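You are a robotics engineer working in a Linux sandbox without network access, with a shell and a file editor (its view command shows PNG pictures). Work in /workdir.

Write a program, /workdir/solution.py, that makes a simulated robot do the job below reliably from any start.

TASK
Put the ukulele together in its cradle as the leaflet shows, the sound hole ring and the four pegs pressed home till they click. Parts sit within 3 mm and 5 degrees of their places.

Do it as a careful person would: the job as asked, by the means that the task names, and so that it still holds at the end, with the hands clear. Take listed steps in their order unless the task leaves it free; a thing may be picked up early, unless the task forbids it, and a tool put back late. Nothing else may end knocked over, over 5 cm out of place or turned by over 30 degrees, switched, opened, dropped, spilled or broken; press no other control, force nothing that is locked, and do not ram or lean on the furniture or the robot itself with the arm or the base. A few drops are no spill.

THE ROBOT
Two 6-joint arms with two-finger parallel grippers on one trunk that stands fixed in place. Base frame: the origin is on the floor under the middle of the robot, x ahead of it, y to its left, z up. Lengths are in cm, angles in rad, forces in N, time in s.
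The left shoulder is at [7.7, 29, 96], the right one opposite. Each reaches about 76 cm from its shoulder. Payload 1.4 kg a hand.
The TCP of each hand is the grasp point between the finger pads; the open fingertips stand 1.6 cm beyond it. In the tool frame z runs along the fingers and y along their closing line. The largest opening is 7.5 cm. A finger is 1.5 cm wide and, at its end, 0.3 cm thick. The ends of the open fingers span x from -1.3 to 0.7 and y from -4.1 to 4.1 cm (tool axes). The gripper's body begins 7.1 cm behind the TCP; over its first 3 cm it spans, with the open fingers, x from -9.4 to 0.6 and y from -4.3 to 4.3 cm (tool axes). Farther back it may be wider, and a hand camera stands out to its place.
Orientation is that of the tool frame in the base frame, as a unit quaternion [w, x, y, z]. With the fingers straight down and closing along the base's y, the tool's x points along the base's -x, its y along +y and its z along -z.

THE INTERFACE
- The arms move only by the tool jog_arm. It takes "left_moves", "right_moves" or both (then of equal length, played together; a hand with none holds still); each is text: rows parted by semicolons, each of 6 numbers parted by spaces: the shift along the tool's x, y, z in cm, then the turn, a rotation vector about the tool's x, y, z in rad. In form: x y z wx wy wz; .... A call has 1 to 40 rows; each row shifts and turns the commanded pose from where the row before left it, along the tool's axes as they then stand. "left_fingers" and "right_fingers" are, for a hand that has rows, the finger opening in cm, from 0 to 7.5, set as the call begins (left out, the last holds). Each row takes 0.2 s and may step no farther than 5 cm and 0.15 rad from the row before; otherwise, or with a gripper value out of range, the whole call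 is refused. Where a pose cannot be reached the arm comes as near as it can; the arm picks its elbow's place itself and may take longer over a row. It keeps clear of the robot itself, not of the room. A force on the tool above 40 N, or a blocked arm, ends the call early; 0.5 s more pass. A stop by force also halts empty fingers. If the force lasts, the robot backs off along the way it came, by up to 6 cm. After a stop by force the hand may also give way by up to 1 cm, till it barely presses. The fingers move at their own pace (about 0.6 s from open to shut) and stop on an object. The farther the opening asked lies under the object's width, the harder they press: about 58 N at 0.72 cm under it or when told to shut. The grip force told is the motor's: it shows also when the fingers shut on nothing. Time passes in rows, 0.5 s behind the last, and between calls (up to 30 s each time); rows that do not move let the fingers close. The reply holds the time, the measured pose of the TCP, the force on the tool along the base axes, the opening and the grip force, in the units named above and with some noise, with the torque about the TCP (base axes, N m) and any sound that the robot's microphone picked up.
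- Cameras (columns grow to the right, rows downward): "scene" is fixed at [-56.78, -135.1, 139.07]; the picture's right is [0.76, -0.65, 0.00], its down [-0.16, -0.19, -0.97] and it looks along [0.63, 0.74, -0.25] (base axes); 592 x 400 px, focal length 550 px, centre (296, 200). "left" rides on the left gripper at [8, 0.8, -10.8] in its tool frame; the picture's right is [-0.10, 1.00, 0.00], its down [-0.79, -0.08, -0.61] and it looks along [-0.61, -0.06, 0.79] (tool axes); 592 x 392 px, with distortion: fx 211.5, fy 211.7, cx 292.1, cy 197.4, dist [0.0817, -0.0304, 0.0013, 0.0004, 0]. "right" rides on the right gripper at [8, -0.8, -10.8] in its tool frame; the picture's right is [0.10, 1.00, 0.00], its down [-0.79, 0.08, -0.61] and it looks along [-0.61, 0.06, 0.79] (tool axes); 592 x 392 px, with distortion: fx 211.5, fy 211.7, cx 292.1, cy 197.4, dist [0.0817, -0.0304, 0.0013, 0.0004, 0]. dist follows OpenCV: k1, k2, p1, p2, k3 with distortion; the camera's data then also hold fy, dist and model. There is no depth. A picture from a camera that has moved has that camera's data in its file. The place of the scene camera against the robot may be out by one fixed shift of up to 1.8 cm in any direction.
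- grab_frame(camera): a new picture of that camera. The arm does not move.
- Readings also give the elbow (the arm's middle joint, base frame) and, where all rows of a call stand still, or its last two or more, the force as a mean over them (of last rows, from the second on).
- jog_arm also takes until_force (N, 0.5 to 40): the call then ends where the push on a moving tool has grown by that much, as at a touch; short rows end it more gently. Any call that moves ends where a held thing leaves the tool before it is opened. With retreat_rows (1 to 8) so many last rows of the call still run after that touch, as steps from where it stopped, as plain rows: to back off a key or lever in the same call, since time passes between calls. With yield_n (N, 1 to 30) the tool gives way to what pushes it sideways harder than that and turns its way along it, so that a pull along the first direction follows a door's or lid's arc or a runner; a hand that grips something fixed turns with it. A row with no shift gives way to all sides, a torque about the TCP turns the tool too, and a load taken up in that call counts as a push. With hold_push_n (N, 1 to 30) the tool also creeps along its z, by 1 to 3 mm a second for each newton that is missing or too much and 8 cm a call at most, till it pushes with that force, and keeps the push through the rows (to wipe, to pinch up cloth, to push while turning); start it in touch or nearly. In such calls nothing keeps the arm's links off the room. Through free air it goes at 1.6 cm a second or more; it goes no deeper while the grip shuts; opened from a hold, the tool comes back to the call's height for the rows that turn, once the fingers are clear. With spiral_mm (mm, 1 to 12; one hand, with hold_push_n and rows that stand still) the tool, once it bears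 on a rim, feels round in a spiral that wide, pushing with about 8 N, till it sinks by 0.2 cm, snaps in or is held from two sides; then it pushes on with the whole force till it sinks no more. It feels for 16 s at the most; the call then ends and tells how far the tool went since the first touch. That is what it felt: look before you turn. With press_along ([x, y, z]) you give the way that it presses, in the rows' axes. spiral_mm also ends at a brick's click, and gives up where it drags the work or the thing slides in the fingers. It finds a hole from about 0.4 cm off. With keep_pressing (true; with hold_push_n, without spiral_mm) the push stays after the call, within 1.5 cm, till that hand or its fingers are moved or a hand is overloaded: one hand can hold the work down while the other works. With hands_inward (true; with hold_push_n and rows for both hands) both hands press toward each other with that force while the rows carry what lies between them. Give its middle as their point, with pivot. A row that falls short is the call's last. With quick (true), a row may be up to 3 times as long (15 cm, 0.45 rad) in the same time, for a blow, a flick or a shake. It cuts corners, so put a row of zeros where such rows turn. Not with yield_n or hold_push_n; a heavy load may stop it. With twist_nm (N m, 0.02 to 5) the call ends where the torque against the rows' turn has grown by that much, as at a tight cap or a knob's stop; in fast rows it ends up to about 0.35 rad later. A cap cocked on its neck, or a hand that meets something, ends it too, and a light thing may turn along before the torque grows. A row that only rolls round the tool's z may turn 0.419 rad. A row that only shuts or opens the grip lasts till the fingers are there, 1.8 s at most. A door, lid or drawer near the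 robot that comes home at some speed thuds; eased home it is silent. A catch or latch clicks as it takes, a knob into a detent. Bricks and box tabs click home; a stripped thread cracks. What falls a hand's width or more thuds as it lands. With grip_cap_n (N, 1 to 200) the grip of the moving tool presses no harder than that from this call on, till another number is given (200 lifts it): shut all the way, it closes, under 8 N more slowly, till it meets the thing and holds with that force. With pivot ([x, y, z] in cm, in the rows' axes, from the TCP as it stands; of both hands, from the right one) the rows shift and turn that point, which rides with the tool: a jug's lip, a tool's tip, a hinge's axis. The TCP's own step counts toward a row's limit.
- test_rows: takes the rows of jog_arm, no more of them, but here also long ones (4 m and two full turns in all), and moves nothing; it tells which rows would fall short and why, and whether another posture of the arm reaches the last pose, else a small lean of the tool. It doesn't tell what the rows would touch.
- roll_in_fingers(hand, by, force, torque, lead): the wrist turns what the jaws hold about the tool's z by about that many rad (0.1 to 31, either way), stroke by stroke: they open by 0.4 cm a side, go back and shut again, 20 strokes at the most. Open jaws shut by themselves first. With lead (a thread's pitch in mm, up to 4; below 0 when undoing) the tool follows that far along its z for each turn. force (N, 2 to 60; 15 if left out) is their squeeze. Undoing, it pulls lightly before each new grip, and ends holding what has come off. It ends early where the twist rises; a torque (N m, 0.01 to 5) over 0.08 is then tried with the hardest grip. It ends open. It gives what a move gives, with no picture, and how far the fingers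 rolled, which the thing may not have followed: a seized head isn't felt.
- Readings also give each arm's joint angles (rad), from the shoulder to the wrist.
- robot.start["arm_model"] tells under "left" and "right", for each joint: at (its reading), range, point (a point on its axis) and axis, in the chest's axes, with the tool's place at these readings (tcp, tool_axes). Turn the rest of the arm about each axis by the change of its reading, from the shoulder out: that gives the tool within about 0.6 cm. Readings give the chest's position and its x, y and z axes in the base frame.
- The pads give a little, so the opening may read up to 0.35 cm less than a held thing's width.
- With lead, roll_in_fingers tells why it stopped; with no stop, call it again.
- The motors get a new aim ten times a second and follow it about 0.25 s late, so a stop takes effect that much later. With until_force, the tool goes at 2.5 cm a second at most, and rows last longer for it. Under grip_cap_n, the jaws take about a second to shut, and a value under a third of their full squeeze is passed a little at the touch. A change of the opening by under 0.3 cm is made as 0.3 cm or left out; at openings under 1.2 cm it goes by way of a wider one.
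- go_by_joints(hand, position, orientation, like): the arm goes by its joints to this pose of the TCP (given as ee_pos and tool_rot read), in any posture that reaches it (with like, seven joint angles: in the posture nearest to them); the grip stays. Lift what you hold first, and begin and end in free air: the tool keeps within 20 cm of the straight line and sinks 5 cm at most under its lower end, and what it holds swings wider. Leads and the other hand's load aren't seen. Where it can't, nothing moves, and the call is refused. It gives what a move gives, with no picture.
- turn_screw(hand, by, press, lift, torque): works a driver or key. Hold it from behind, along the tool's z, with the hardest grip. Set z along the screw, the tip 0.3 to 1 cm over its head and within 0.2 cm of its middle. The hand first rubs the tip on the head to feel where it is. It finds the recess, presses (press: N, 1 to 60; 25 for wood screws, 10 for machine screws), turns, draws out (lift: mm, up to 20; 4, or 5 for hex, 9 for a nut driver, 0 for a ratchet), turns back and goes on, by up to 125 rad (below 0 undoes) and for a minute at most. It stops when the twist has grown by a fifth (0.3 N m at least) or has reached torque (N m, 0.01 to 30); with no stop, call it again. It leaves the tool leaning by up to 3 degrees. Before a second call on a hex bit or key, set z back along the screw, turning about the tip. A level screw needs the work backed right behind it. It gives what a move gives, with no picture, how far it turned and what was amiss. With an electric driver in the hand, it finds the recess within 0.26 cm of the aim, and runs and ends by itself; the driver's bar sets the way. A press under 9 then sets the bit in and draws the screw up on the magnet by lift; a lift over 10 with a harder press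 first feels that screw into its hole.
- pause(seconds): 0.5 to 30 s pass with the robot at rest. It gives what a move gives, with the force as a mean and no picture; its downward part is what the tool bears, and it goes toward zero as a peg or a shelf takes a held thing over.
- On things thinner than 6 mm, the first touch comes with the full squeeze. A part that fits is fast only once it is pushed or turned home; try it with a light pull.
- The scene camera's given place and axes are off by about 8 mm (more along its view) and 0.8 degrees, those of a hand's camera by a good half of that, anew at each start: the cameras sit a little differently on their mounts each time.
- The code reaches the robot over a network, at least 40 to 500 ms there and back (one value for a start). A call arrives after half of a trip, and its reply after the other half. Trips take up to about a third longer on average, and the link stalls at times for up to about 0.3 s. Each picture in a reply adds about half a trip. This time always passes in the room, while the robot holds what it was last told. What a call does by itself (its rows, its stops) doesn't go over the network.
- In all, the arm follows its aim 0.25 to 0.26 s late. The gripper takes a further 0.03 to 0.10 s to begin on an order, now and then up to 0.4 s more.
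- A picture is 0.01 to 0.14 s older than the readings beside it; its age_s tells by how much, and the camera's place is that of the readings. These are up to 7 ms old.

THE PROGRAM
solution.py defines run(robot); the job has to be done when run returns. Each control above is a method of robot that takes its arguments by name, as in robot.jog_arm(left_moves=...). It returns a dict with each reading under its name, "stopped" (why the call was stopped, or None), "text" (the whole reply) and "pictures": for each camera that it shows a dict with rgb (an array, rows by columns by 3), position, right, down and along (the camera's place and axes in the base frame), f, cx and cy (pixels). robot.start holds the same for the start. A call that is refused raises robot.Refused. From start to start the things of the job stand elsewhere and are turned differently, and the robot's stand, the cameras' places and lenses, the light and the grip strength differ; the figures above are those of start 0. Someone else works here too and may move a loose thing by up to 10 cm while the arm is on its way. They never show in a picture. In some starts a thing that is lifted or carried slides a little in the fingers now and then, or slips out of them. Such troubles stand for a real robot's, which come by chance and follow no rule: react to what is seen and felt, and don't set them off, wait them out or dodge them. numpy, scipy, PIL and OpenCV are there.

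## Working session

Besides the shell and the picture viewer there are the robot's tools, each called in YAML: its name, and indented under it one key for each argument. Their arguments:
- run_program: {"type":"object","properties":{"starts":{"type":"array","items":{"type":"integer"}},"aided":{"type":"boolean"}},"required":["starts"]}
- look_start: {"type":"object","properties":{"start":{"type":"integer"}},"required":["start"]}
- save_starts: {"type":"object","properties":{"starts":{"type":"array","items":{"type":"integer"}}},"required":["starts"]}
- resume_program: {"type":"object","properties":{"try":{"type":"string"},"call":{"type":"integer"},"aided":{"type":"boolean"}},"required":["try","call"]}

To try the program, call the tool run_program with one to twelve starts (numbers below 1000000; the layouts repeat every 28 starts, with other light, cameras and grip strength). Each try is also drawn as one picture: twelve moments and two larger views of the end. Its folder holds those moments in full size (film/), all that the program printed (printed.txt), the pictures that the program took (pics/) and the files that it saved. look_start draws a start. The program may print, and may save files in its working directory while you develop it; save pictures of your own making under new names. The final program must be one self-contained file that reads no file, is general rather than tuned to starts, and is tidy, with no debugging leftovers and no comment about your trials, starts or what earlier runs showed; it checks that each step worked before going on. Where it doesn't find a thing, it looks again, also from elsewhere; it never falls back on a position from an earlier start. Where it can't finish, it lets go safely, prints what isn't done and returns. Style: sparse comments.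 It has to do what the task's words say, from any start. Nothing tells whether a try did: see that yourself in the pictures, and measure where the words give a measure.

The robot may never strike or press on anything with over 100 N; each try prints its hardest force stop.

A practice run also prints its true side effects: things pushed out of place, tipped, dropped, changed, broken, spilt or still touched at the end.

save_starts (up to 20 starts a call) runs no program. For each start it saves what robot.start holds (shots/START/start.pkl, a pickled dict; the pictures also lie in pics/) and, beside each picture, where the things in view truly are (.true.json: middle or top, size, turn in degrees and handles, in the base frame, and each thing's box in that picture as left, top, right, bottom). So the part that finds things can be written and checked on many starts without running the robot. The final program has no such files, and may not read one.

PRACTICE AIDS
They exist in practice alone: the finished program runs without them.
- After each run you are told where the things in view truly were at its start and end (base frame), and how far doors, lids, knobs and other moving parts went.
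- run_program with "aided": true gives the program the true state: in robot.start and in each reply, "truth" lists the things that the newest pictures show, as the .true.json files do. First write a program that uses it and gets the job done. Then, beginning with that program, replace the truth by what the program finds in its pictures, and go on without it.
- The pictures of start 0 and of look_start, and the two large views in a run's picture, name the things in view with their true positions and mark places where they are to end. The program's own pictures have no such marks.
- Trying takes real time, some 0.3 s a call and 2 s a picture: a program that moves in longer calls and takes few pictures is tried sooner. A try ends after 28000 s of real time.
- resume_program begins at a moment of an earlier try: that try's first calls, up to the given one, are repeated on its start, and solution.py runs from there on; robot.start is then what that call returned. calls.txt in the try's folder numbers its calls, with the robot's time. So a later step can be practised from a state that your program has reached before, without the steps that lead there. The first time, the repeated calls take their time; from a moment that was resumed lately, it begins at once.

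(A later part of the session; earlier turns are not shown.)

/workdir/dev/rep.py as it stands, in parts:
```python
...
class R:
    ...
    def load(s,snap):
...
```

```bash
cd /workdir/dev; f=/workdir/runs/041_start18/log.txt; n=$(grep -n '^ROUTE peg 0.22' $f | cut -d: -f1); sed -n "$((n-3)),$((n+60))p" $f | sed 's/  */ /g; s/\[ /[/g; s/, /,/g; s/T\[4[78].*$//' | cut -c1-200; grep -n 'peg' $f | head -20 | cut -c1-200; cat rep.py
```

```text
CONFIRM saddle 0.94 34 0.89 0.76 [0.78 -0.24 -0.58] 16.65 [-0.02 0.01 0.05 0.94] [0.94 -0.00 0.03] T[50.4,11.6,81.4] y84.0 t0 
 snap 124
CHECKPOINT 9 done 6 call 1746 pics 118 t 2842
ROUTE peg 0.22 right lean/tilt [-15.00 0.00] [-6.61 0.00 1.30] [-7.09 -47.51 1.70] True
travel left (np.int64(4),0,0) [-31.99 32.32 24.21]
travel right (np.int64(4),0,0) [-7.76 -51.85 8.31]
look right 0.75 [-0.03 -0.20 -0.04 0.15 -0.40 0.08] neck 0.42 32 peg 0.44 52 peg 0.95 58 peg 0.90 59 peg 0.52 54
 refit peg 0.64 0.82 0.97
 refit peg 0.52 0.68 1.00
 snap 125
look right 0.74 [0.01 -0.07 0.01 0.00 -0.17 -0.03] neck 0.19 5 peg 0.49 53 peg 0.91 57 peg 0.87 64 peg 0.59 58
 refit peg 0.65 0.71 0.97
 refit peg 0.59 0.64 1.00
 snap 126
 adv 1.60 0 0.00 [-0.07 -0.03 -0.01] [-7.41 -51.78 3.31] [-0.24 -0.11 0.38] 
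 adv 1.12 0.45 -0.03 [-0.07 -0.12 -0.03] [-7.42 -51.74 2.82] [0.22 -0.01 0.21] 
 adv 0.73 0.45 0.03 [0.03 -0.03 -0.01] [-7.32 -51.55 2.46] [0.31 0.02 -0.05] 
 adv 0.22 0.45 -0.03 [-0.07 0.12 0.03] [-7.42 -51.26 2.02] [-0.34 0.07 0.03] 
 adv -0.22 0.22 -0.25 [0.08 -0.03 -0.01] [-7.28 -51.29 1.55] [-0.13 0.08 -0.15] 
gripped peg 1.90 0.66 [0.05 0.27 -0.19 -0.44 0.32 0.99]
TROUBLE fill the peg was missed
ROUTE peg 0.11 right lean/tilt [-15.00 0.00] [-6.61 0.00 1.30] [-3.15 -48.82 1.69] True
travel right (np.int64(4),0,0) [-3.72 -53.02 8.40]
look right 0.68 [-0.00 0.02 0.00 -0.08 -0.16 -0.08] neck 0.57 77 peg 0.57 51 peg 0.89 43 peg 0.88 52
 refit peg 0.57 0.68 1.00
 snap 127
look right 0.73 [-0.03 0.04 -0.03 -0.00 0.04 0.17] neck 0.71 28 peg 0.54 57 peg 0.86 47 peg 0.90 57
 refit peg 0.62 0.67 1.00
 snap 128
 adv 1.55 0 0.00 [-0.06 0.05 0.01] [-3.28 -51.81 3.31] [0.10 -0.26 -0.13] 
 adv 1.36 0.45 0.26 [0.02 -0.09 -0.02] [-3.19 -51.90 3.10] [0.17 -0.05 -0.16] 
 adv 0.91 0.45 0.26 [0.09 -0.11 -0.02] [-3.10 -51.80 2.66] [0.26 0.12 -0.00] 
 adv 0.41 0.45 0.21 [-0.04 0.01 0.00] [-3.20 -51.55 2.20] [-0.09 -0.06 0.06] 
 adv 0.05 0.41 0.26 [-0.03 -0.04 -0.01] [-3.18 -51.50 1.84] [-0.06 -0.06 0.09] 
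 adv -0.07 0.15 0.29 [0.03 -0.03 -0.01] [-3.11 -51.47 1.73] [0.00 0.25 0.01] 
gripped peg 1.90 0.70 [-0.02 0.24 -0.04 -0.72 0.23 0.20]
TROUBLE fill the peg was missed
ROUTE peg 0.15 right lean/tilt [0.00 0.00] [-6.43 0.00 1.20] [1.48 -48.05 1.63] True
travel right (np.int64(4),0,0) [1.28 -50.80 8.34]
look right 0.76 [-0.30 0.03 0.15 -0.30 0.02 -0.10] neck 0.95 43 peg 0.89 59 peg 0.82 55
 snap 129
look right 0.75 [-0.04 -0.00 -0.05 -0.01 -0.05 -0.02] neck 1.00 14 peg 0.92 64 peg 0.82 54
 snap 130
 adv 1.61 0 0.00 [0.01 0.03 -0.00] [1.31 -50.57 3.26] [0.03 -0.04 -0.22] 
 adv 1.12 0.45 -0.04 [0.03 0.04 -0.00] [1.32 -50.56 2.77] [0.04 -0.07 -0.16] 
 adv 0.44 0.45 -0.27 [-0.11 -0.07 0.00] [1.19 -50.68 2.09] [-0.31 0.33 0.18] 
 adv 0.20 0.44 -0.07 [0.15 0.05 -0.00] [1.45 -50.56 1.84] [0.14 -0.14 -0.45] 
 adv -0.09 0.20 -0.16 [-0.02 -0.01 0.00] [1.28 -50.62 1.55] [0.14 0.01 0.29] 
gripped peg 1.90 1.78 [0.01 -0.02 -0.00 -0.06 -0.08 -0.13]
look right 0.74 [-0.00 0.03 0.06 -0.04 0.10 0.06] neck 1.00 11 peg 0.84 53 peg 0.87 62
 held [0.03 0.04 0.02 0.04 -0.00 0.30] [1.38 -47.80 4.01] [-0.35 0.29] T[46.2,-40.9,78.9] y-10.0 t90 
 snap 131
travel right (np.int64(4),3,3) [-10.47 -33.27 5.89]
look right 0.74 [-0.17 -0.30 -0.12 0.36 -0.78 0.14] body 0.70 96 neck 0.82 134 peg 0.91 53
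 held [0.02 -0.05 0.01 -0.02 0.02 -0.37] [-7.63 -33.38 4.78] [0.73 -0.47] T[38.9,-25.4,79.6] y-97.0 t91 
 snap 132
look right 0.76 [-0.01 -0.05 0.01 0.01 -0.12 0.03] body 0.78 96 neck 0.85 143 peg 0.91 53
 held [-0.00 -0.01 0.00 -0.02 -0.00 -0.06] [-6.93 -33.35 4.68] [-0.41 0.03] T[39.7,-25.5,79.4] y-96.0 t90 
 snap 133
 adv 3.49 0 0.00 [-0.00 0.08 0.04] [-3.25 -33.11 4.75] [0.05 0.09 -0.15] T[39.7,-25.3,79.5] y-95.0 t89 
 adv 3.30 0.25 0.06 [0.00 -0.13 -0.05] [-3.05 -33.32 4.66] [0.01 -0.08 -0.05] T[39.9,-25.5,79.4] y-96.0 t90 
 adv 3.12 0.25 0.13 [0.00 -0.09 -0.11] [-2.87 -33.28 4.59] [0.08 0.35 0.24] T[40.1,-25.5,79.4] y-96.0 t89 
 adv 2.88 0.25 0.14 [0.00 -0.03 -0.06] [-2.63 -33.22 4.65] [0.04 0.10 -0.16] T[40.3,-25.5,79.4] y-96.0 t89 
 adv 2.70 0.25 0.21 [0.00 0.01 0.07] [-2.45 -33.17 4.78] [-0.03 -0.17 -0.16] T[40.5,-25.4,79.5] y-96.0 t90 
24:find peg 0.99 [ -2.42 -47.90   1.60]
25:FOUND peg True [ -2.42 -47.90   1.60]
26:find peg 0.98 [  1.78 -47.92   1.60]
27:FOUND peg True [  1.78 -47.92   1.60]
28:find peg 0.96 [  5.98 -47.94   1.61]
29:FOUND peg True [  5.98 -47.94   1.61]
30:find peg 0.86 [ -6.71 -48.00   1.60]
31:FOUND peg True [ -6.71 -48.00   1.60]
88:look right 0.80 [ 0.00 -0.16 -0.10  0.44  0.44 -0.39] body 0.78 127 peg 0.87 15 peg 0.89 58 peg 0.93 67
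129:look right 0.82 [ 0.06  0.05 -0.11 -0.03 -0.16  0.04] body 0.81 165 peg 0.92 11 peg 0.80 47 peg 0.97 71
1243:look right 0.71 [-0.40  0.50 -0.25 -0.86 -0.67 -0.29] body 0.83 128 neck 0.73 349 peg 0.55 94 peg 0.75 80 peg 0.76 70 peg 0.79 68 nut 0.91 17
1245:  refit peg 0.91 1.09 1.00
1247:look right 0.75 [ 0.00 -0.05 -0.02 -0.01  0.01 -0.00] body 0.85 97 neck 0.71 381 peg 0.92 93 peg 0.91 79 peg 0.93 71 peg 0.85 80 nut 0.90 15
1285:look right 0.77 [ 0.02  0.10  0.05  0.00 -0.06 -0.21] body 0.93 75 neck 0.71 389 peg 0.95 96 peg 0.95 87 peg 0.95 73 peg 0.85 75 nut 0.87 15
1289:look right 0.76 [ 0.02  0.03 -0.04 -0.03  0.02  0.06] body 0.86 105 neck 0.71 373 peg 0.92 94 peg 0.96 82 peg 0.96 73 peg 0.80 77 nut 0.82 16
1331:look right 0.78 [ 0.00  0.05 -0.02  0.20  0.07  0.32] body 0.91 73 neck 0.70 399 peg 0.91 92 peg 0.95 84 peg 0.96 75 peg 0.44 62 nut 0.42 14
1333:  refit peg 0.71 0.67 0.33
1336:look right 0.77 [-0.00 -0.04  0.00  0.02  0.09 -0.00] body 0.88 105 neck 0.71 368 peg 0.92 94 peg 0.94 83 peg 0.97 69 peg 0.68 66 nut 0.90 15
1338:  refit peg 0.76 0.81 0.44
1381:look right 0.77 [-0.02  0.02 -0.01 -0.02  0.01  0.07] body 0.86 82 neck 0.72 397 peg 0.19 87 peg 0.95 84 peg 0.95 75 peg 0.75 66 nut 0.43 13
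"""offline replay of one picture of a run"""
import pickle,glob,json,os,sys,numpy as np,cv2,build,viz
from PIL import Image
S=build.module()
class R:
    def __init__(s,run):
        s.d='/workdir/runs/'+run; s.D=pickle.load(open(s.d+'/dumps.pkl','rb'))
        s.pics=sorted([f for f in glob.glob(s.d+'/pics/*.png') if not os.path.basename(f).startswith('000')],key=lambda f:int(os.path.basename(f).split('_')[0]))
    def index(s,snap): return max(i for i,d in enumerate(s.D) if d['snap']==snap)
    def load(s,snap):
        i=s.index(snap); d=s.D[i]; f=s.pics[i]; p=json.load(open(f[:-4]+'.json')); p=dict(p.get('camera',p)) if isinstance(p.get('camera'),dict) else p
        p['rgb']=np.array(Image.open(f).convert('RGB'))
        if 'cx' not in p: print(p.keys())
        v=S.View(p,d['T'],d['mount']); v.cov=d['cov']; v.opening=d['opening']
        job=S.Job.__new__(S.Job); S.Arm.__init__=lambda a,r,n:vars(a).update(name=n,held=None,opening=d['opening'],mismatches=0); S.Job.__init__(job,None)
        job.table.T=d['table']; arm=job.arms[d['arm']=='right']
        for q,(T,cov,found,riding,flat,seat) in zip(job.parts+[job.body],d['parts']):
            q.T,q.cov,q.found,q.riding,q.flat=T,cov,found,riding,flat
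            if seat is not None:
                q.seat=job.seats[seat]; q.seat.part=q
                if seat: q.seat.carrier.riders.append(q)
            if riding and norm3(q)<15 and (arm.held is None): arm.held=q
        job.picture=lambda a:v; arm.learn=lambda *a:None; S.Arm.T=property(lambda a:v.T)
        S.snap=lambda *a:None
        return job,arm,v,d
def norm3(q): return np.linalg.norm(q.T[:3,3])
```

```bash
cd /workdir/dev; f=/workdir/runs/041_start18/log.txt; grep -n -A3 'peg 0' $f | grep 'look\|snap\|refit' | sed 's/  */ /g; s/\[ /[/g' | sed -n 8,50p | cut -c1-190; cp /workdir/runs/041_start18/o126.jpg /tmp/c.jpg
```

```text
1247:look right 0.75 [0.00 -0.05 -0.02 -0.01 0.01 -0.00] body 0.85 97 neck 0.71 381 peg 0.92 93 peg 0.91 79 peg 0.93 71 peg 0.85 80 nut 0.90 15
1249- snap 80
1285:look right 0.77 [0.02 0.10 0.05 0.00 -0.06 -0.21] body 0.93 75 neck 0.71 389 peg 0.95 96 peg 0.95 87 peg 0.95 73 peg 0.85 75 nut 0.87 15
1287- snap 81
1289:look right 0.76 [0.02 0.03 -0.04 -0.03 0.02 0.06] body 0.86 105 neck 0.71 373 peg 0.92 94 peg 0.96 82 peg 0.96 73 peg 0.80 77 nut 0.82 16
1291- snap 82
1331:look right 0.78 [0.00 0.05 -0.02 0.20 0.07 0.32] body 0.91 73 neck 0.70 399 peg 0.91 92 peg 0.95 84 peg 0.96 75 peg 0.44 62 nut 0.42 14
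1333: refit peg 0.71 0.67 0.33
1334- snap 83
1336:look right 0.77 [-0.00 -0.04 0.00 0.02 0.09 -0.00] body 0.88 105 neck 0.71 368 peg 0.92 94 peg 0.94 83 peg 0.97 69 peg 0.68 66 nut 0.90 15
1338: refit peg 0.76 0.81 0.44
1339- snap 84
1381:look right 0.77 [-0.02 0.02 -0.01 -0.02 0.01 0.07] body 0.86 82 neck 0.72 397 peg 0.19 87 peg 0.95 84 peg 0.95 75 peg 0.75 66 nut 0.43 13
1383: refit peg 0.80 0.93 0.86
1384- snap 85
1398:look right 0.73 [-0.02 0.09 -0.15 -0.46 -0.07 -0.15] body 0.76 43 neck 0.79 331 peg 0.75 70 peg 0.94 51 peg 0.56 84
1399: refit peg 0.64 0.85 1.00
1400- snap 87
1402- snap 88
1405:look right 0.65 [0.02 0.04 0.00 -0.27 0.06 -0.07] body 0.44 28 neck 0.54 410 peg 0.47 49 peg 0.90 65 peg 0.90 20
1406: refit peg 0.79 0.89 0.30
1407- snap 89
1409- snap 90
1754:look right 0.75 [-0.03 -0.20 -0.04 0.15 -0.40 0.08] neck 0.42 32 peg 0.44 52 peg 0.95 58 peg 0.90 59 peg 0.52 54
1755: refit peg 0.64 0.82 0.97
1756: refit peg 0.52 0.68 1.00
1757- snap 125
1758:look right 0.74 [0.01 -0.07 0.01 0.00 -0.17 -0.03] neck 0.19 5 peg 0.49 53 peg 0.91 57 peg 0.87 64 peg 0.59 58
1759: refit peg 0.65 0.71 0.97
1760: refit peg 0.59 0.64 1.00
1761- snap 126
1771:look right 0.68 [-0.00 0.02 0.00 -0.08 -0.16 -0.08] neck 0.57 77 peg 0.57 51 peg 0.89 43 peg 0.88 52
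1772: refit peg 0.57 0.68 1.00
1773- snap 127
1774:look right 0.73 [-0.03 0.04 -0.03 -0.00 0.04 0.17] neck 0.71 28 peg 0.54 57 peg 0.86 47 peg 0.90 57
1775: refit peg 0.62 0.67 1.00
1776- snap 128
1787:look right 0.76 [-0.30 0.03 0.15 -0.30 0.02 -0.10] neck 0.95 43 peg 0.89 59 peg 0.82 55
1788- snap 129
1789:look right 0.75 [-0.04 -0.00 -0.05 -0.01 -0.05 -0.02] neck 1.00 14 peg 0.92 64 peg 0.82 54
1790- snap 130
1797:look right 0.74 [-0.00 0.03 0.06 -0.04 0.10 0.06] neck 1.00 11 peg 0.84 53 peg 0.87 62
1799- snap 131
```

View /tmp/c.jpg

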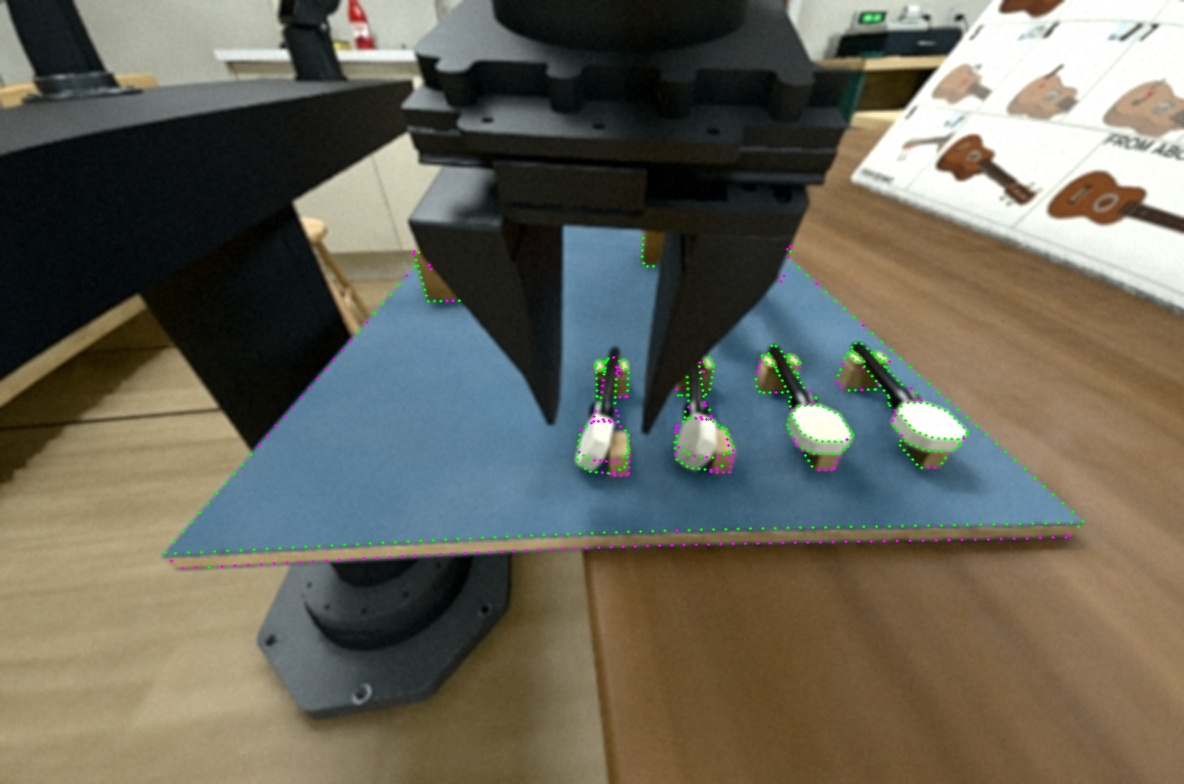

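```bash
cd /workdir/dev; cat > /tmp/a.py <<'E'
import pickle
D=pickle.load(open('/workdir/runs/041_start18/dumps.pkl','rb'))
for d in D:
    if d['snap'] in (80,82,83,84,85,87,125):
        print(d['snap'],[(t['name'][-6:],t['centre'],t['yaw'],t['tilt']) for t in d['truth'] if 'peg' in t['name'] or 'board' in t['name'] or 'cradle' in t['name']])
print(D[-1]['truth'][0])
E
python /tmp/a.py; f=/workdir/runs/041_start18/log.txt; sed -n 1291,1384p $f | sed 's/  */ /g; s/\[ /[/g; s/, /,/g' | cut -c1-170
```

```text
80 [('tboard', [48.3, -12.1, 80.8], -96.0, 0), ('on peg', [37.9, -40.1, 76.5], -11.0, 90), ('on peg', [42.1, -40.5, 76.5], -10.0, 90), ('on peg', [46.3, -41.0, 76.5], -10.0, 90), ('on peg', [50.5, -41.4, 76.5], -10.0, 90), (' board', [42.0, -6.3, 76.9], -96.0, 0)]
82 [('tboard', [48.3, -12.1, 80.8], -95.0, 0), ('on peg', [37.9, -40.1, 76.5], -11.0, 90), ('on peg', [42.1, -40.5, 76.5], -10.0, 90), ('on peg', [46.3, -41.0, 76.5], -10.0, 90), ('on peg', [50.5, -41.4, 76.5], -11.0, 90), (' board', [42.0, -6.3, 76.9], -96.0, 0)]
83 [('tboard', [48.2, -12.2, 80.8], -95.0, 1), ('on peg', [37.7, -40.0, 76.3], -29.0, 96), ('on peg', [42.1, -40.5, 76.5], -10.0, 90), ('on peg', [46.3, -41.0, 76.5], -10.0, 90), ('on peg', [50.5, -41.4, 76.5], -10.0, 90), (' board', [42.0, -6.3, 76.9], -96.0, 0)]
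84 [('tboard', [48.2, -12.2, 80.8], -95.0, 0), ('on peg', [37.7, -40.0, 76.3], -30.0, 96), ('on peg', [42.1, -40.5, 76.5], -10.0, 90), ('on peg', [46.3, -41.0, 76.5], -10.0, 90), ('on peg', [50.5, -41.4, 76.5], -10.0, 90), (' board', [42.0, -6.3, 76.9], -96.0, 0)]
85 [('tboard', [48.0, -12.3, 80.8], -95.0, 0), ('on peg', [37.7, -39.8, 76.3], -31.0, 96), ('on peg', [41.8, -40.4, 76.3], -29.0, 96), ('on peg', [46.3, -40.9, 76.5], -10.0, 90), ('on peg', [50.5, -41.4, 76.5], -10.0, 90), (' board', [42.0, -6.3, 76.9], -96.0, 0)]
87 [('tboard', [48.0, -12.3, 80.8], -96.0, 0), ('on peg', [37.7, -39.8, 76.3], -31.0, 96), ('on peg', [41.8, -40.4, 76.3], -29.0, 96), ('on peg', [46.3, -40.9, 76.5], -10.0, 90), ('on peg', [50.5, -41.4, 76.5], -10.0, 90), (' board', [42.0, -6.3, 76.9], -96.0, 0)]
125 [('tboard', [48.0, -12.4, 80.8], -95.0, 0), ('on peg', [37.7, -39.9, 76.3], -31.0, 96), ('on peg', [41.8, -40.5, 76.3], -30.0, 96), ('on peg', [46.3, -40.9, 76.5], -10.0, 90), ('on peg', [50.5, -41.4, 76.5], -10.0, 90), (' board', [42.0, -6.3, 76.9], -96.0, 0)]
{'name': 'ukulele neck', 'centre': [47.8, -19.3, 78.7], 'size': [31.5, 4.6, 4.7], 'yaw': -95.0, 'tilt': 0, 'foot_top_z': [76.3, 81.0]}
 snap 82
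 adv 0.63 0 0.00 [-0.04 0.04 0.00] [0.65 -30.20 6.53] [-0.31 0.16 -0.31] T[47.2,-23.3,82.1] y-95.0 t8 T[47.7,-18.9,78.7] y-95.0 t0
 adv 0.41 0.20 -0.02 [0.11 -0.05 -0.00] [0.79 -30.29 6.31] [0.12 -0.08 0.18] T[47.4,-23.4,81.9] y-96.0 t8 T[47.7,-18.9,78.7] y-95.0 t0
 adv 0.19 0.20 -0.04 [0.08 -0.01 -0.00] [0.76 -30.25 6.09] [-0.06 -0.12 0.00] T[47.4,-23.4,81.7] y-95.0 t8 T[47.7,-18.9,78.7] y-95.0 t0
 adv 0.12 0.19 0.09 [0.13 0.00 -0.00] [0.82 -30.24 6.02] [-0.10 -0.32 -0.02] T[47.4,-23.3,81.6] y-95.0 t8 T[47.7,-18.9,78.7] y-95.0 t0
 adv -0.05 0.34 0.06 [0.03 -0.02 -0.00] [0.71 -30.27 5.85] [-0.05 -0.01 -0.09] T[47.3,-23.3,81.5] y-95.0 t8 T[47.7,-18.9,78.7] y-95.0 t0
 adv 0.86 0 0.00 [0.03 -0.02 -0.00] [0.71 -30.27 5.85] [-0.05 -0.01 -0.09] T[47.3,-23.3,81.5] y-95.0 t8 T[47.7,-18.9,78.7] y-95.0 t0
 adv 0.74 0.20 0.08 [-0.08 0.02 0.00] [0.60 -30.23 5.74] [0.24 0.09 0.04] T[47.2,-23.3,81.3] y-95.0 t7 T[47.7,-18.9,78.7] y-95.0 t0
 adv 0.50 0.40 0.04 [-0.13 0.13 0.00] [0.56 -30.11 5.49] [-0.13 0.28 -0.06] T[47.2,-23.2,81.1] y-95.0 t8 T[47.7,-18.9,78.7] y-95.0 t0
 adv 0.48 0.20 0.22 [-0.12 0.13 0.00] [0.56 -30.11 5.48] [-0.10 0.37 -0.05] T[47.2,-23.2,81.1] y-95.0 t8 T[47.7,-18.9,78.7] y-95.0 t0
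 adv 0.46 0.40 0.40 [-0.11 0.14 0.00] [0.58 -30.11 5.46] [-0.13 0.31 -0.11] T[47.2,-23.2,81.1] y-95.0 t8 T[47.7,-18.9,78.7] y-95.0 t0
 adv 0.32 0.60 0.46 [-0.04 0.07 0.00] [0.65 -30.17 5.31] [-0.05 -0.01 -0.12] T[47.2,-23.2,80.9] y-95.0 t8 T[47.7,-19.0,78.6] y-95.0 t0
 adv 0.27 0.20 0.61 [-0.01 0.05 0.00] [0.68 -30.19 5.26] [-0.09 -0.07 -0.07] T[47.3,-23.3,80.9] y-95.0 t8 T[47.7,-19.0,78.5] y-95.0 t1
 adv 0.16 0.40 0.70 [0.04 0.01 -0.00] [0.72 -30.24 5.15] [-0.57 -0.16 0.23] T[47.3,-23.3,80.8] y-96.0 t8 T[47.7,-19.0,78.4] y-95.0 t1
 adv 0.16 0.16 0.86 [0.05 -0.08 -0.00] [0.73 -30.32 5.15] [-0.31 -0.15 0.25] T[47.3,-23.3,80.8] y-96.0 t8 T[47.7,-19.0,78.5] y-95.0 t1
 adv 0.16 0.32 1.02 [0.05 -0.09 -0.00] [0.73 -30.33 5.15] [0.22 -0.21 -0.03] T[47.3,-23.3,80.8] y-95.0 t8 T[47.7,-19.0,78.5] y-95.0 t1
 adv 0.10 0.48 1.12 [0.04 -0.05 -0.00] [0.73 -30.29 5.10] [0.09 -0.25 -0.04] T[47.3,-23.4,80.7] y-95.0 t8 T[47.7,-19.0,78.4] y-95.0 t2
 adv 0.06 0.63 1.23 [0.05 -0.02 -0.00] [0.74 -30.27 5.06] [0.04 -0.18 -0.16] T[47.3,-23.3,80.7] y-95.0 t8 T[47.7,-19.0,78.4] y-95.0 t2
 adv 0.83 0 -0.00 [0.05 0.00 0.00] [0.74 -30.27 5.06] [0.04 -0.18 -0.16] T[47.3,-23.3,80.7] y-95.0 t8 T[47.7,-19.0,78.4] y-95.0 t2
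 adv 0.81 0.15 0.14 [0.07 0.00 0.00] [0.75 -30.26 5.05] [0.05 -0.10 -0.03] T[47.3,-23.3,80.7] y-95.0 t7 T[47.7,-19.0,78.4] y-95.0 t2
 adv 0.80 0.30 0.27 [0.07 0.00 0.00] [0.75 -30.24 5.05] [0.04 -0.11 -0.05] T[47.3,-23.3,80.7] y-95.0 t7 T[47.7,-19.0,78.4] y-95.0 t2
 adv 0.80 0.45 0.42 [0.08 0.00 0.00] [0.76 -30.24 5.04] [0.45 0.03 0.13] T[47.3,-23.3,80.7] y-95.0 t7 T[47.7,-19.0,78.4] y-95.0 t2
 adv 0.76 0.60 0.53 [0.08 0.00 0.00] [0.76 -30.20 5.04] [0.54 0.13 0.18] T[47.3,-23.3,80.7] y-96.0 t7 T[47.7,-19.0,78.4] y-95.0 t2
 adv 0.72 0.75 0.64 [0.06 0.00 0.00] [0.74 -30.16 5.05] [0.75 0.15 0.12] T[47.3,-23.3,80.7] y-96.0 t7 T[47.7,-19.0,78.4] y-95.0 t2
 adv 0.69 0.90 0.77 [0.06 0.00 0.00] [0.74 -30.14 5.03] [0.92 0.13 0.14] T[47.3,-23.3,80.7] y-96.0 t6 T[47.7,-19.0,78.4] y-95.0 t2
 adv 0.65 0.15 0.87 [0.07 0.00 0.00] [0.74 -30.09 5.02] [1.26 0.05 0.17] T[47.3,-23.2,80.7] y-96.0 t6 T[47.7,-19.0,78.4] y-95.0 t2
 adv 0.61 0.30 0.98 [0.08 0.00 0.00] [0.75 -30.05 5.04] [1.32 0.08 0.17] T[47.3,-23.2,80.7] y-96.0 t6 T[47.7,-19.0,78.4] y-95.0 t2
 adv 0.54 0.45 1.07 [0.05 0.00 0.00] [0.73 -29.98 5.04] [1.56 0.06 0.22] T[47.3,-23.1,80.7] y-96.0 t6 T[47.7,-19.0,78.4] y-95.0 t2
against -0.26 [0.06 -0.19 -0.00] T[47.3,-23.1,80.7] y-96.0 t6 T[47.7,-19.0,78.4] y-95.0 t2
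 adv 0.15 0 0.00 [0.03 0.00 -0.00] [0.71 -29.94 5.05] [1.38 0.41 -0.14] T[47.3,-23.1,80.7] y-95.0 t6 T[47.7,-19.0,78.4] y-95.0 t2
 adv 0.10 0.15 0.10 [0.06 0.00 -0.00] [0.74 -29.99 5.06] [0.98 0.41 -0.16] T[47.3,-23.1,80.7] y-95.0 t6 T[47.7,-19.0,78.4] y-95.0 t2
 adv 0.09 0.30 0.24 [0.06 0.00 -0.00] [0.74 -30.00 5.07] [0.83 0.44 -0.08] T[47.4,-23.1,80.7] y-95.0 t7 T[47.7,-19.0,78.4] y-95.0 t2
 adv 0.06 0.45 0.36 [0.07 0.00 -0.00] [0.75 -30.03 5.04] [0.51 0.45 -0.09] T[47.4,-23.1,80.7] y-95.0 t7 T[47.7,-19.0,78.4] y-95.0 t2
 adv 0.03 0.60 0.48 [0.08 0.00 -0.00] [0.76 -30.06 5.03] [-0.14 0.25 0.05] T[47.4,-23.2,80.7] y-96.0 t8 T[47.7,-19.0,78.4] y-95.0 t2
back -0.27 [0.09 -0.26 -0.00] T[47.4,-23.2,80.7] y-96.0 t8 T[47.7,-19.0,78.4] y-95.0 t2
 twist 0.00 -0.23 [0.10 -0.31 -0.00] T[47.4,-23.2,80.7] y-94.0 t8 T[47.7,-19.0,78.4] y-95.0 t2
 twist 1.50 -0.25 [0.11 -0.30 -0.00] T[47.4,-23.2,80.7] y-95.0 t8 T[47.7,-19.0,78.4] y-95.0 t2
 twist 0.00 -0.22 [0.12 -0.33 -0.00] T[47.4,-23.2,80.7] y-96.0 t8 T[47.7,-19.0,78.4] y-95.0 t2
 twist -1.50 -0.10 [0.09 -0.36 -0.00] T[47.4,-23.2,80.8] y-96.0 t8 T[47.7,-19.0,78.5] y-95.0 t2
 adv -0.14 0 0.00 [-0.00 0.00 0.00] [0.84 -30.24 5.05] [0.28 0.36 -0.21] T[47.4,-23.2,80.7] y-95.0 t1 T[47.7,-19.0,78.4] y-95.0 t2
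look right 0.78 [0.00 0.05 -0.02 0.20 0.07 0.32] body 0.91 73 neck 0.70 399 peg 0.91 92 peg 0.95 84 peg 0.96 75 peg 0.44 62 nut 0.42 14
 held [-0.00 0.01 -0.01 0.05 -0.21 -0.08] [0.76 -30.18 5.94] [-0.50 -0.33] T[47.4,-23.2,81.0] y-95.0 t1 T[47.6,-19.0,78.6] y-95.0 t1
 refit peg 0.71 0.67 0.33
 snap 83
insert nut 1 False 0.14 [0.22 -0.37 -0.00] T[47.4,-23.2,81.0] y-95.0 t1 T[47.6,-19.0,78.6] y-95.0 t1
look right 0.77 [-0.00 -0.04 0.00 0.02 0.09 -0.00] body 0.88 105 neck 0.71 368 peg 0.92 94 peg 0.94 83 peg 0.97 69 peg 0.68 66 nut 0.90 15
 held [0.02 -0.00 -0.01 0.01 -0.15 0.02] [0.58 -29.85 7.11] [-0.48 0.37] T[47.2,-22.8,82.1] y-95.0 t1 T[47.6,-19.0,78.7] y-95.0 t0
 refit peg 0.76 0.81 0.44
 snap 84
 adv 0.55 0 0.00 [0.01 0.04 -0.00] [0.57 -30.26 6.48] [-0.07 0.11 -0.02] T[47.2,-23.4,82.0] y-95.0 t8 T[47.6,-19.0,78.7] y-95.0 t0
 adv 0.50 0.20 0.15 [-0.03 0.00 0.00] [0.53 -30.30 6.43] [-0.03 -0.27 0.06] T[47.1,-23.4,82.0] y-95.0 t8 T[47.6,-19.0,78.7] y-95.0 t0
 adv 0.45 0.40 0.29 [0.03 -0.03 -0.00] [0.59 -30.32 6.37] [0.10 -0.07 -0.02] T[47.2,-23.4,82.0] y-95.0 t8 T[47.6,-19.0,78.7] y-95.0 t0
 adv 0.07 0.60 0.12 [-0.06 0.02 0.00] [0.49 -30.27 6.00] [-0.09 0.03 -0.02] T[47.1,-23.4,81.6] y-95.0 t8 T[47.6,-19.0,78.7] y-95.0 t0
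 adv -0.23 0.15 -0.03 [-0.13 -0.03 0.00] [0.42 -30.33 5.70] [-0.02 0.45 0.09] T[47.0,-23.4,81.3] y-95.0 t8 T[47.6,-19.0,78.7] y-95.0 t0
 adv 0.68 0 0.00 [-0.13 -0.03 0.00] [0.42 -30.33 5.70] [-0.02 0.45 0.09] T[47.0,-23.4,81.3] y-95.0 t8 T[47.6,-19.0,78.7] y-95.0 t0
 adv 0.55 0.20 0.07 [0.02 -0.07 0.00] [0.58 -30.37 5.57] [0.15 0.11 0.05] T[47.2,-23.5,81.2] y-95.0 t8 T[47.6,-19.0,78.7] y-95.0 t0
 adv 0.41 0.20 0.13 [0.22 0.00 -0.00] [0.78 -30.29 5.43] [-0.07 -0.48 -0.03] T[47.3,-23.4,81.0] y-95.0 t8 T[47.6,-19.0,78.6] y-95.0 t0
 adv 0.40 0.20 0.32 [0.17 -0.01 -0.00] [0.72 -30.31 5.42] [-0.03 -0.35 -0.02] T[47.3,-23.4,81.0] y-95.0 t8 T[47.6,-19.0,78.6] y-95.0 t0
 adv 0.37 0.40 0.49 [0.17 0.01 -0.00] [0.73 -30.29 5.39] [-0.06 -0.36 0.10] T[47.3,-23.4,81.0] y-95.0 t8 T[47.6,-19.0,78.6] y-95.0 t0
 adv 0.20 0.60 0.52 [0.12 -0.01 -0.00] [0.67 -30.31 5.22] [-0.07 -0.38 -0.07] T[47.3,-23.4,80.8] y-95.0 t8 T[47.6,-19.0,78.5] y-95.0 t1
 adv 0.22 0.20 0.75 [0.07 0.01 -0.00] [0.62 -30.29 5.24] [-0.12 -0.22 -0.07] T[47.2,-23.4,80.9] y-95.0 t8 T[47.6,-19.0,78.5] y-95.0 t1
 adv 0.20 0.40 0.93 [0.04 0.00 -0.00] [0.59 -30.29 5.22] [-0.11 -0.16 -0.01] T[47.2,-23.4,80.9] y-95.0 t8 T[47.6,-19.0,78.5] y-95.0 t1
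 adv 0.20 0.60 1.12 [-0.01 0.00 0.00] [0.54 -30.30 5.22] [0.02 -0.01 0.09] T[47.2,-23.4,80.9] y-95.0 t8 T[47.6,-19.0,78.5] y-95.0 t1
 adv 0.80 0 0.00 [-0.01 -0.00 -0.00] [0.54 -30.30 5.22] [0.02 -0.01 0.09] T[47.2,-23.4,80.9] y-95.0 t8 T[47.6,-19.0,78.5] y-95.0 t1
 adv 0.79 0.15 0.14 [-0.00 -0.00 -0.00] [0.55 -30.28 5.21] [0.02 0.03 0.22] T[47.1,-23.4,80.8] y-95.0 t8 T[47.6,-19.0,78.5] y-95.0 t1
 adv 0.75 0.30 0.26 [-0.04 -0.00 -0.00] [0.52 -30.25 5.21] [0.14 0.10 0.26] T[47.1,-23.3,80.8] y-95.0 t7 T[47.5,-19.0,78.5] y-95.0 t1
 adv 0.71 0.45 0.37 [-0.09 -0.00 -0.00] [0.47 -30.21 5.24] [0.31 0.15 0.32] T[47.1,-23.3,80.9] y-95.0 t7 T[47.5,-19.0,78.5] y-95.0 t1
 adv 0.67 0.60 0.47 [-0.10 -0.00 -0.00] [0.45 -30.17 5.24] [0.56 0.24 0.30] T[47.1,-23.3,80.9] y-95.0 t7 T[47.5,-19.0,78.5] y-95.0 t1
 adv 0.63 0.15 0.58 [-0.11 -0.00 -0.00] [0.45 -30.13 5.22] [0.65 0.32 0.35] T[47.1,-23.2,80.8] y-95.0 t7 T[47.5,-19.0,78.5] y-95.0 t1
 adv 0.53 0.30 0.64 [-0.12 -0.00 -0.00] [0.43 -30.03 5.22] [0.74 0.31 0.37] T[47.1,-23.2,80.8] y-96.0 t7 T[47.5,-19.0,78.5] y-95.0 t1
 adv 0.44 0.15 0.69 [-0.12 -0.00 -0.00] [0.43 -29.94 5.20] [0.95 0.24 0.40] T[47.0,-23.1,80.8] y-96.0 t6 T[47.5,-19.0,78.5] y-95.0 t1
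 adv 0.24 0.30 0.64 [-0.15 -0.00 -0.00] [0.39 -29.74 5.21] [0.98 0.24 0.42] T[47.0,-22.9,80.8] y-96.0 t6 T[47.5,-19.0,78.5] y-95.0 t0
 adv 0.22 0.15 0.78 [-0.18 -0.00 -0.00] [0.36 -29.73 5.22] [0.97 0.29 0.41] T[47.0,-22.9,80.8] y-96.0 t6 T[47.5,-19.0,78.5] y-95.0 t0
 adv 0.21 0.30 0.91 [-0.19 -0.00 -0.00] [0.35 -29.71 5.27] [1.17 0.44 0.47] T[47.0,-22.8,80.9] y-96.0 t6 T[47.5,-19.0,78.5] y-95.0 t0
 adv 0.21 0.45 1.06 [-0.21 -0.01 -0.00] [0.33 -29.71 5.26] [1.27 0.46 0.49] T[47.0,-22.8,80.9] y-96.0 t6 T[47.5,-19.0,78.5] y-95.0 t0
against -0.06 [-0.21 0.13 0.00] T[47.0,-22.8,80.9] y-96.0 t6 T[47.5,-19.0,78.5] y-95.0 t0
 adv 0.38 0 -0.00 [-0.20 -0.00 0.00] [0.34 -29.77 5.30] [0.70 0.99 -0.05] T[47.0,-22.9,80.9] y-95.0 t7 T[47.4,-19.0,78.6] y-95.0 t1
 adv 0.35 0.15 0.12 [-0.20 -0.00 0.00] [0.35 -29.80 5.27] [0.31 1.07 0.17] T[47.0,-22.9,80.9] y-95.0 t7 T[47.4,-19.0,78.6] y-95.0 t1
 adv 0.33 0.30 0.25 [-0.20 -0.00 0.00] [0.35 -29.82 5.31] [-0.12 1.12 0.27] T[47.0,-22.9,80.9] y-95.0 t8 T[47.4,-19.0,78.6] y-95.0 t1
 adv 0.29 0.45 0.36 [-0.18 -0.00 0.00] [0.37 -29.86 5.30] [-0.34 1.08 -0.16] T[47.0,-22.9,80.9] y-95.0 t8 T[47.4,-19.0,78.6] y-95.0 t1
 adv 0.17 0.60 0.38 [-0.15 -0.00 0.00] [0.40 -29.98 5.17] [-0.56 0.77 -0.09] T[47.0,-23.0,80.8] y-95.0 t8 T[47.4,-19.0,78.5] y-95.0 t1
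 adv 0.13 0.15 0.50 [-0.16 -0.00 0.00] [0.39 -30.02 5.24] [-0.76 0.91 0.06] T[47.0,-23.1,80.9] y-95.0 t9 T[47.4,-19.0,78.6] y-95.0 t2
 adv 0.09 0.30 0.60 [-0.15 -0.00 0.00] [0.40 -30.06 5.27] [-0.86 0.93 0.10] T[47.0,-23.1,80.9] y-95.0 t9 T[47.4,-19.1,78.7] y-95.0 t2
 adv 0.06 0.45 0.73 [-0.13 -0.00 0.00] [0.42 -30.09 5.20] [-1.07 0.65 0.16] T[47.0,-23.1,80.8] y-95.0 t9 T[47.4,-19.1,78.6] y-95.0 t2
back -0.12 [-0.13 -0.24 0.00] T[47.0,-23.1,80.8] y-95.0 t9 T[47.4,-19.1,78.6] y-95.0 t2
 twist 0.00 -0.04 [-0.14 -0.26 0.00] T[47.0,-23.2,80.9] y-94.0 t9 T[47.4,-19.1,78.7] y-95.0 t2
 twist 1.50 -0.10 [-0.07 -0.26 0.00] T[47.1,-23.1,80.8] y-95.0 t9 T[47.4,-19.1,78.5] y-95.0 t1
 twist 0.00 -0.08 [-0.03 -0.25 0.00] T[47.1,-23.1,80.9] y-96.0 t9 T[47.4,-19.2,78.5] y-95.0 t0
 twist -1.50 0.04 [-0.04 -0.28 0.00] T[47.1,-23.2,81.0] y-95.0 t9 T[47.4,-19.2,78.6] y-95.0 t0
 adv 0.01 0 0.00 [0.00 0.00 -0.00] [0.56 -30.28 5.23] [-0.49 0.82 -0.03] T[47.1,-23.2,80.9] y-95.0 t1 T[47.3,-19.2,78.5] y-95.0 t1
look right 0.77 [-0.02 0.02 -0.01 -0.02 0.01 0.07] body 0.86 82 neck 0.72 397 peg 0.19 87 peg 0.95 84 peg 0.95 75 peg 0.75 66 nut 0.43 13
 held [-0.00 0.01 -0.01 0.03 -0.03 -0.06] [0.48 -30.19 6.03] [-0.85 0.77] T[47.1,-23.2,81.1] y-95.0 t1 T[47.3,-19.2,78.7] y-96.0 t0
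 refit peg 0.80 0.93 0.86
 snap 85
```

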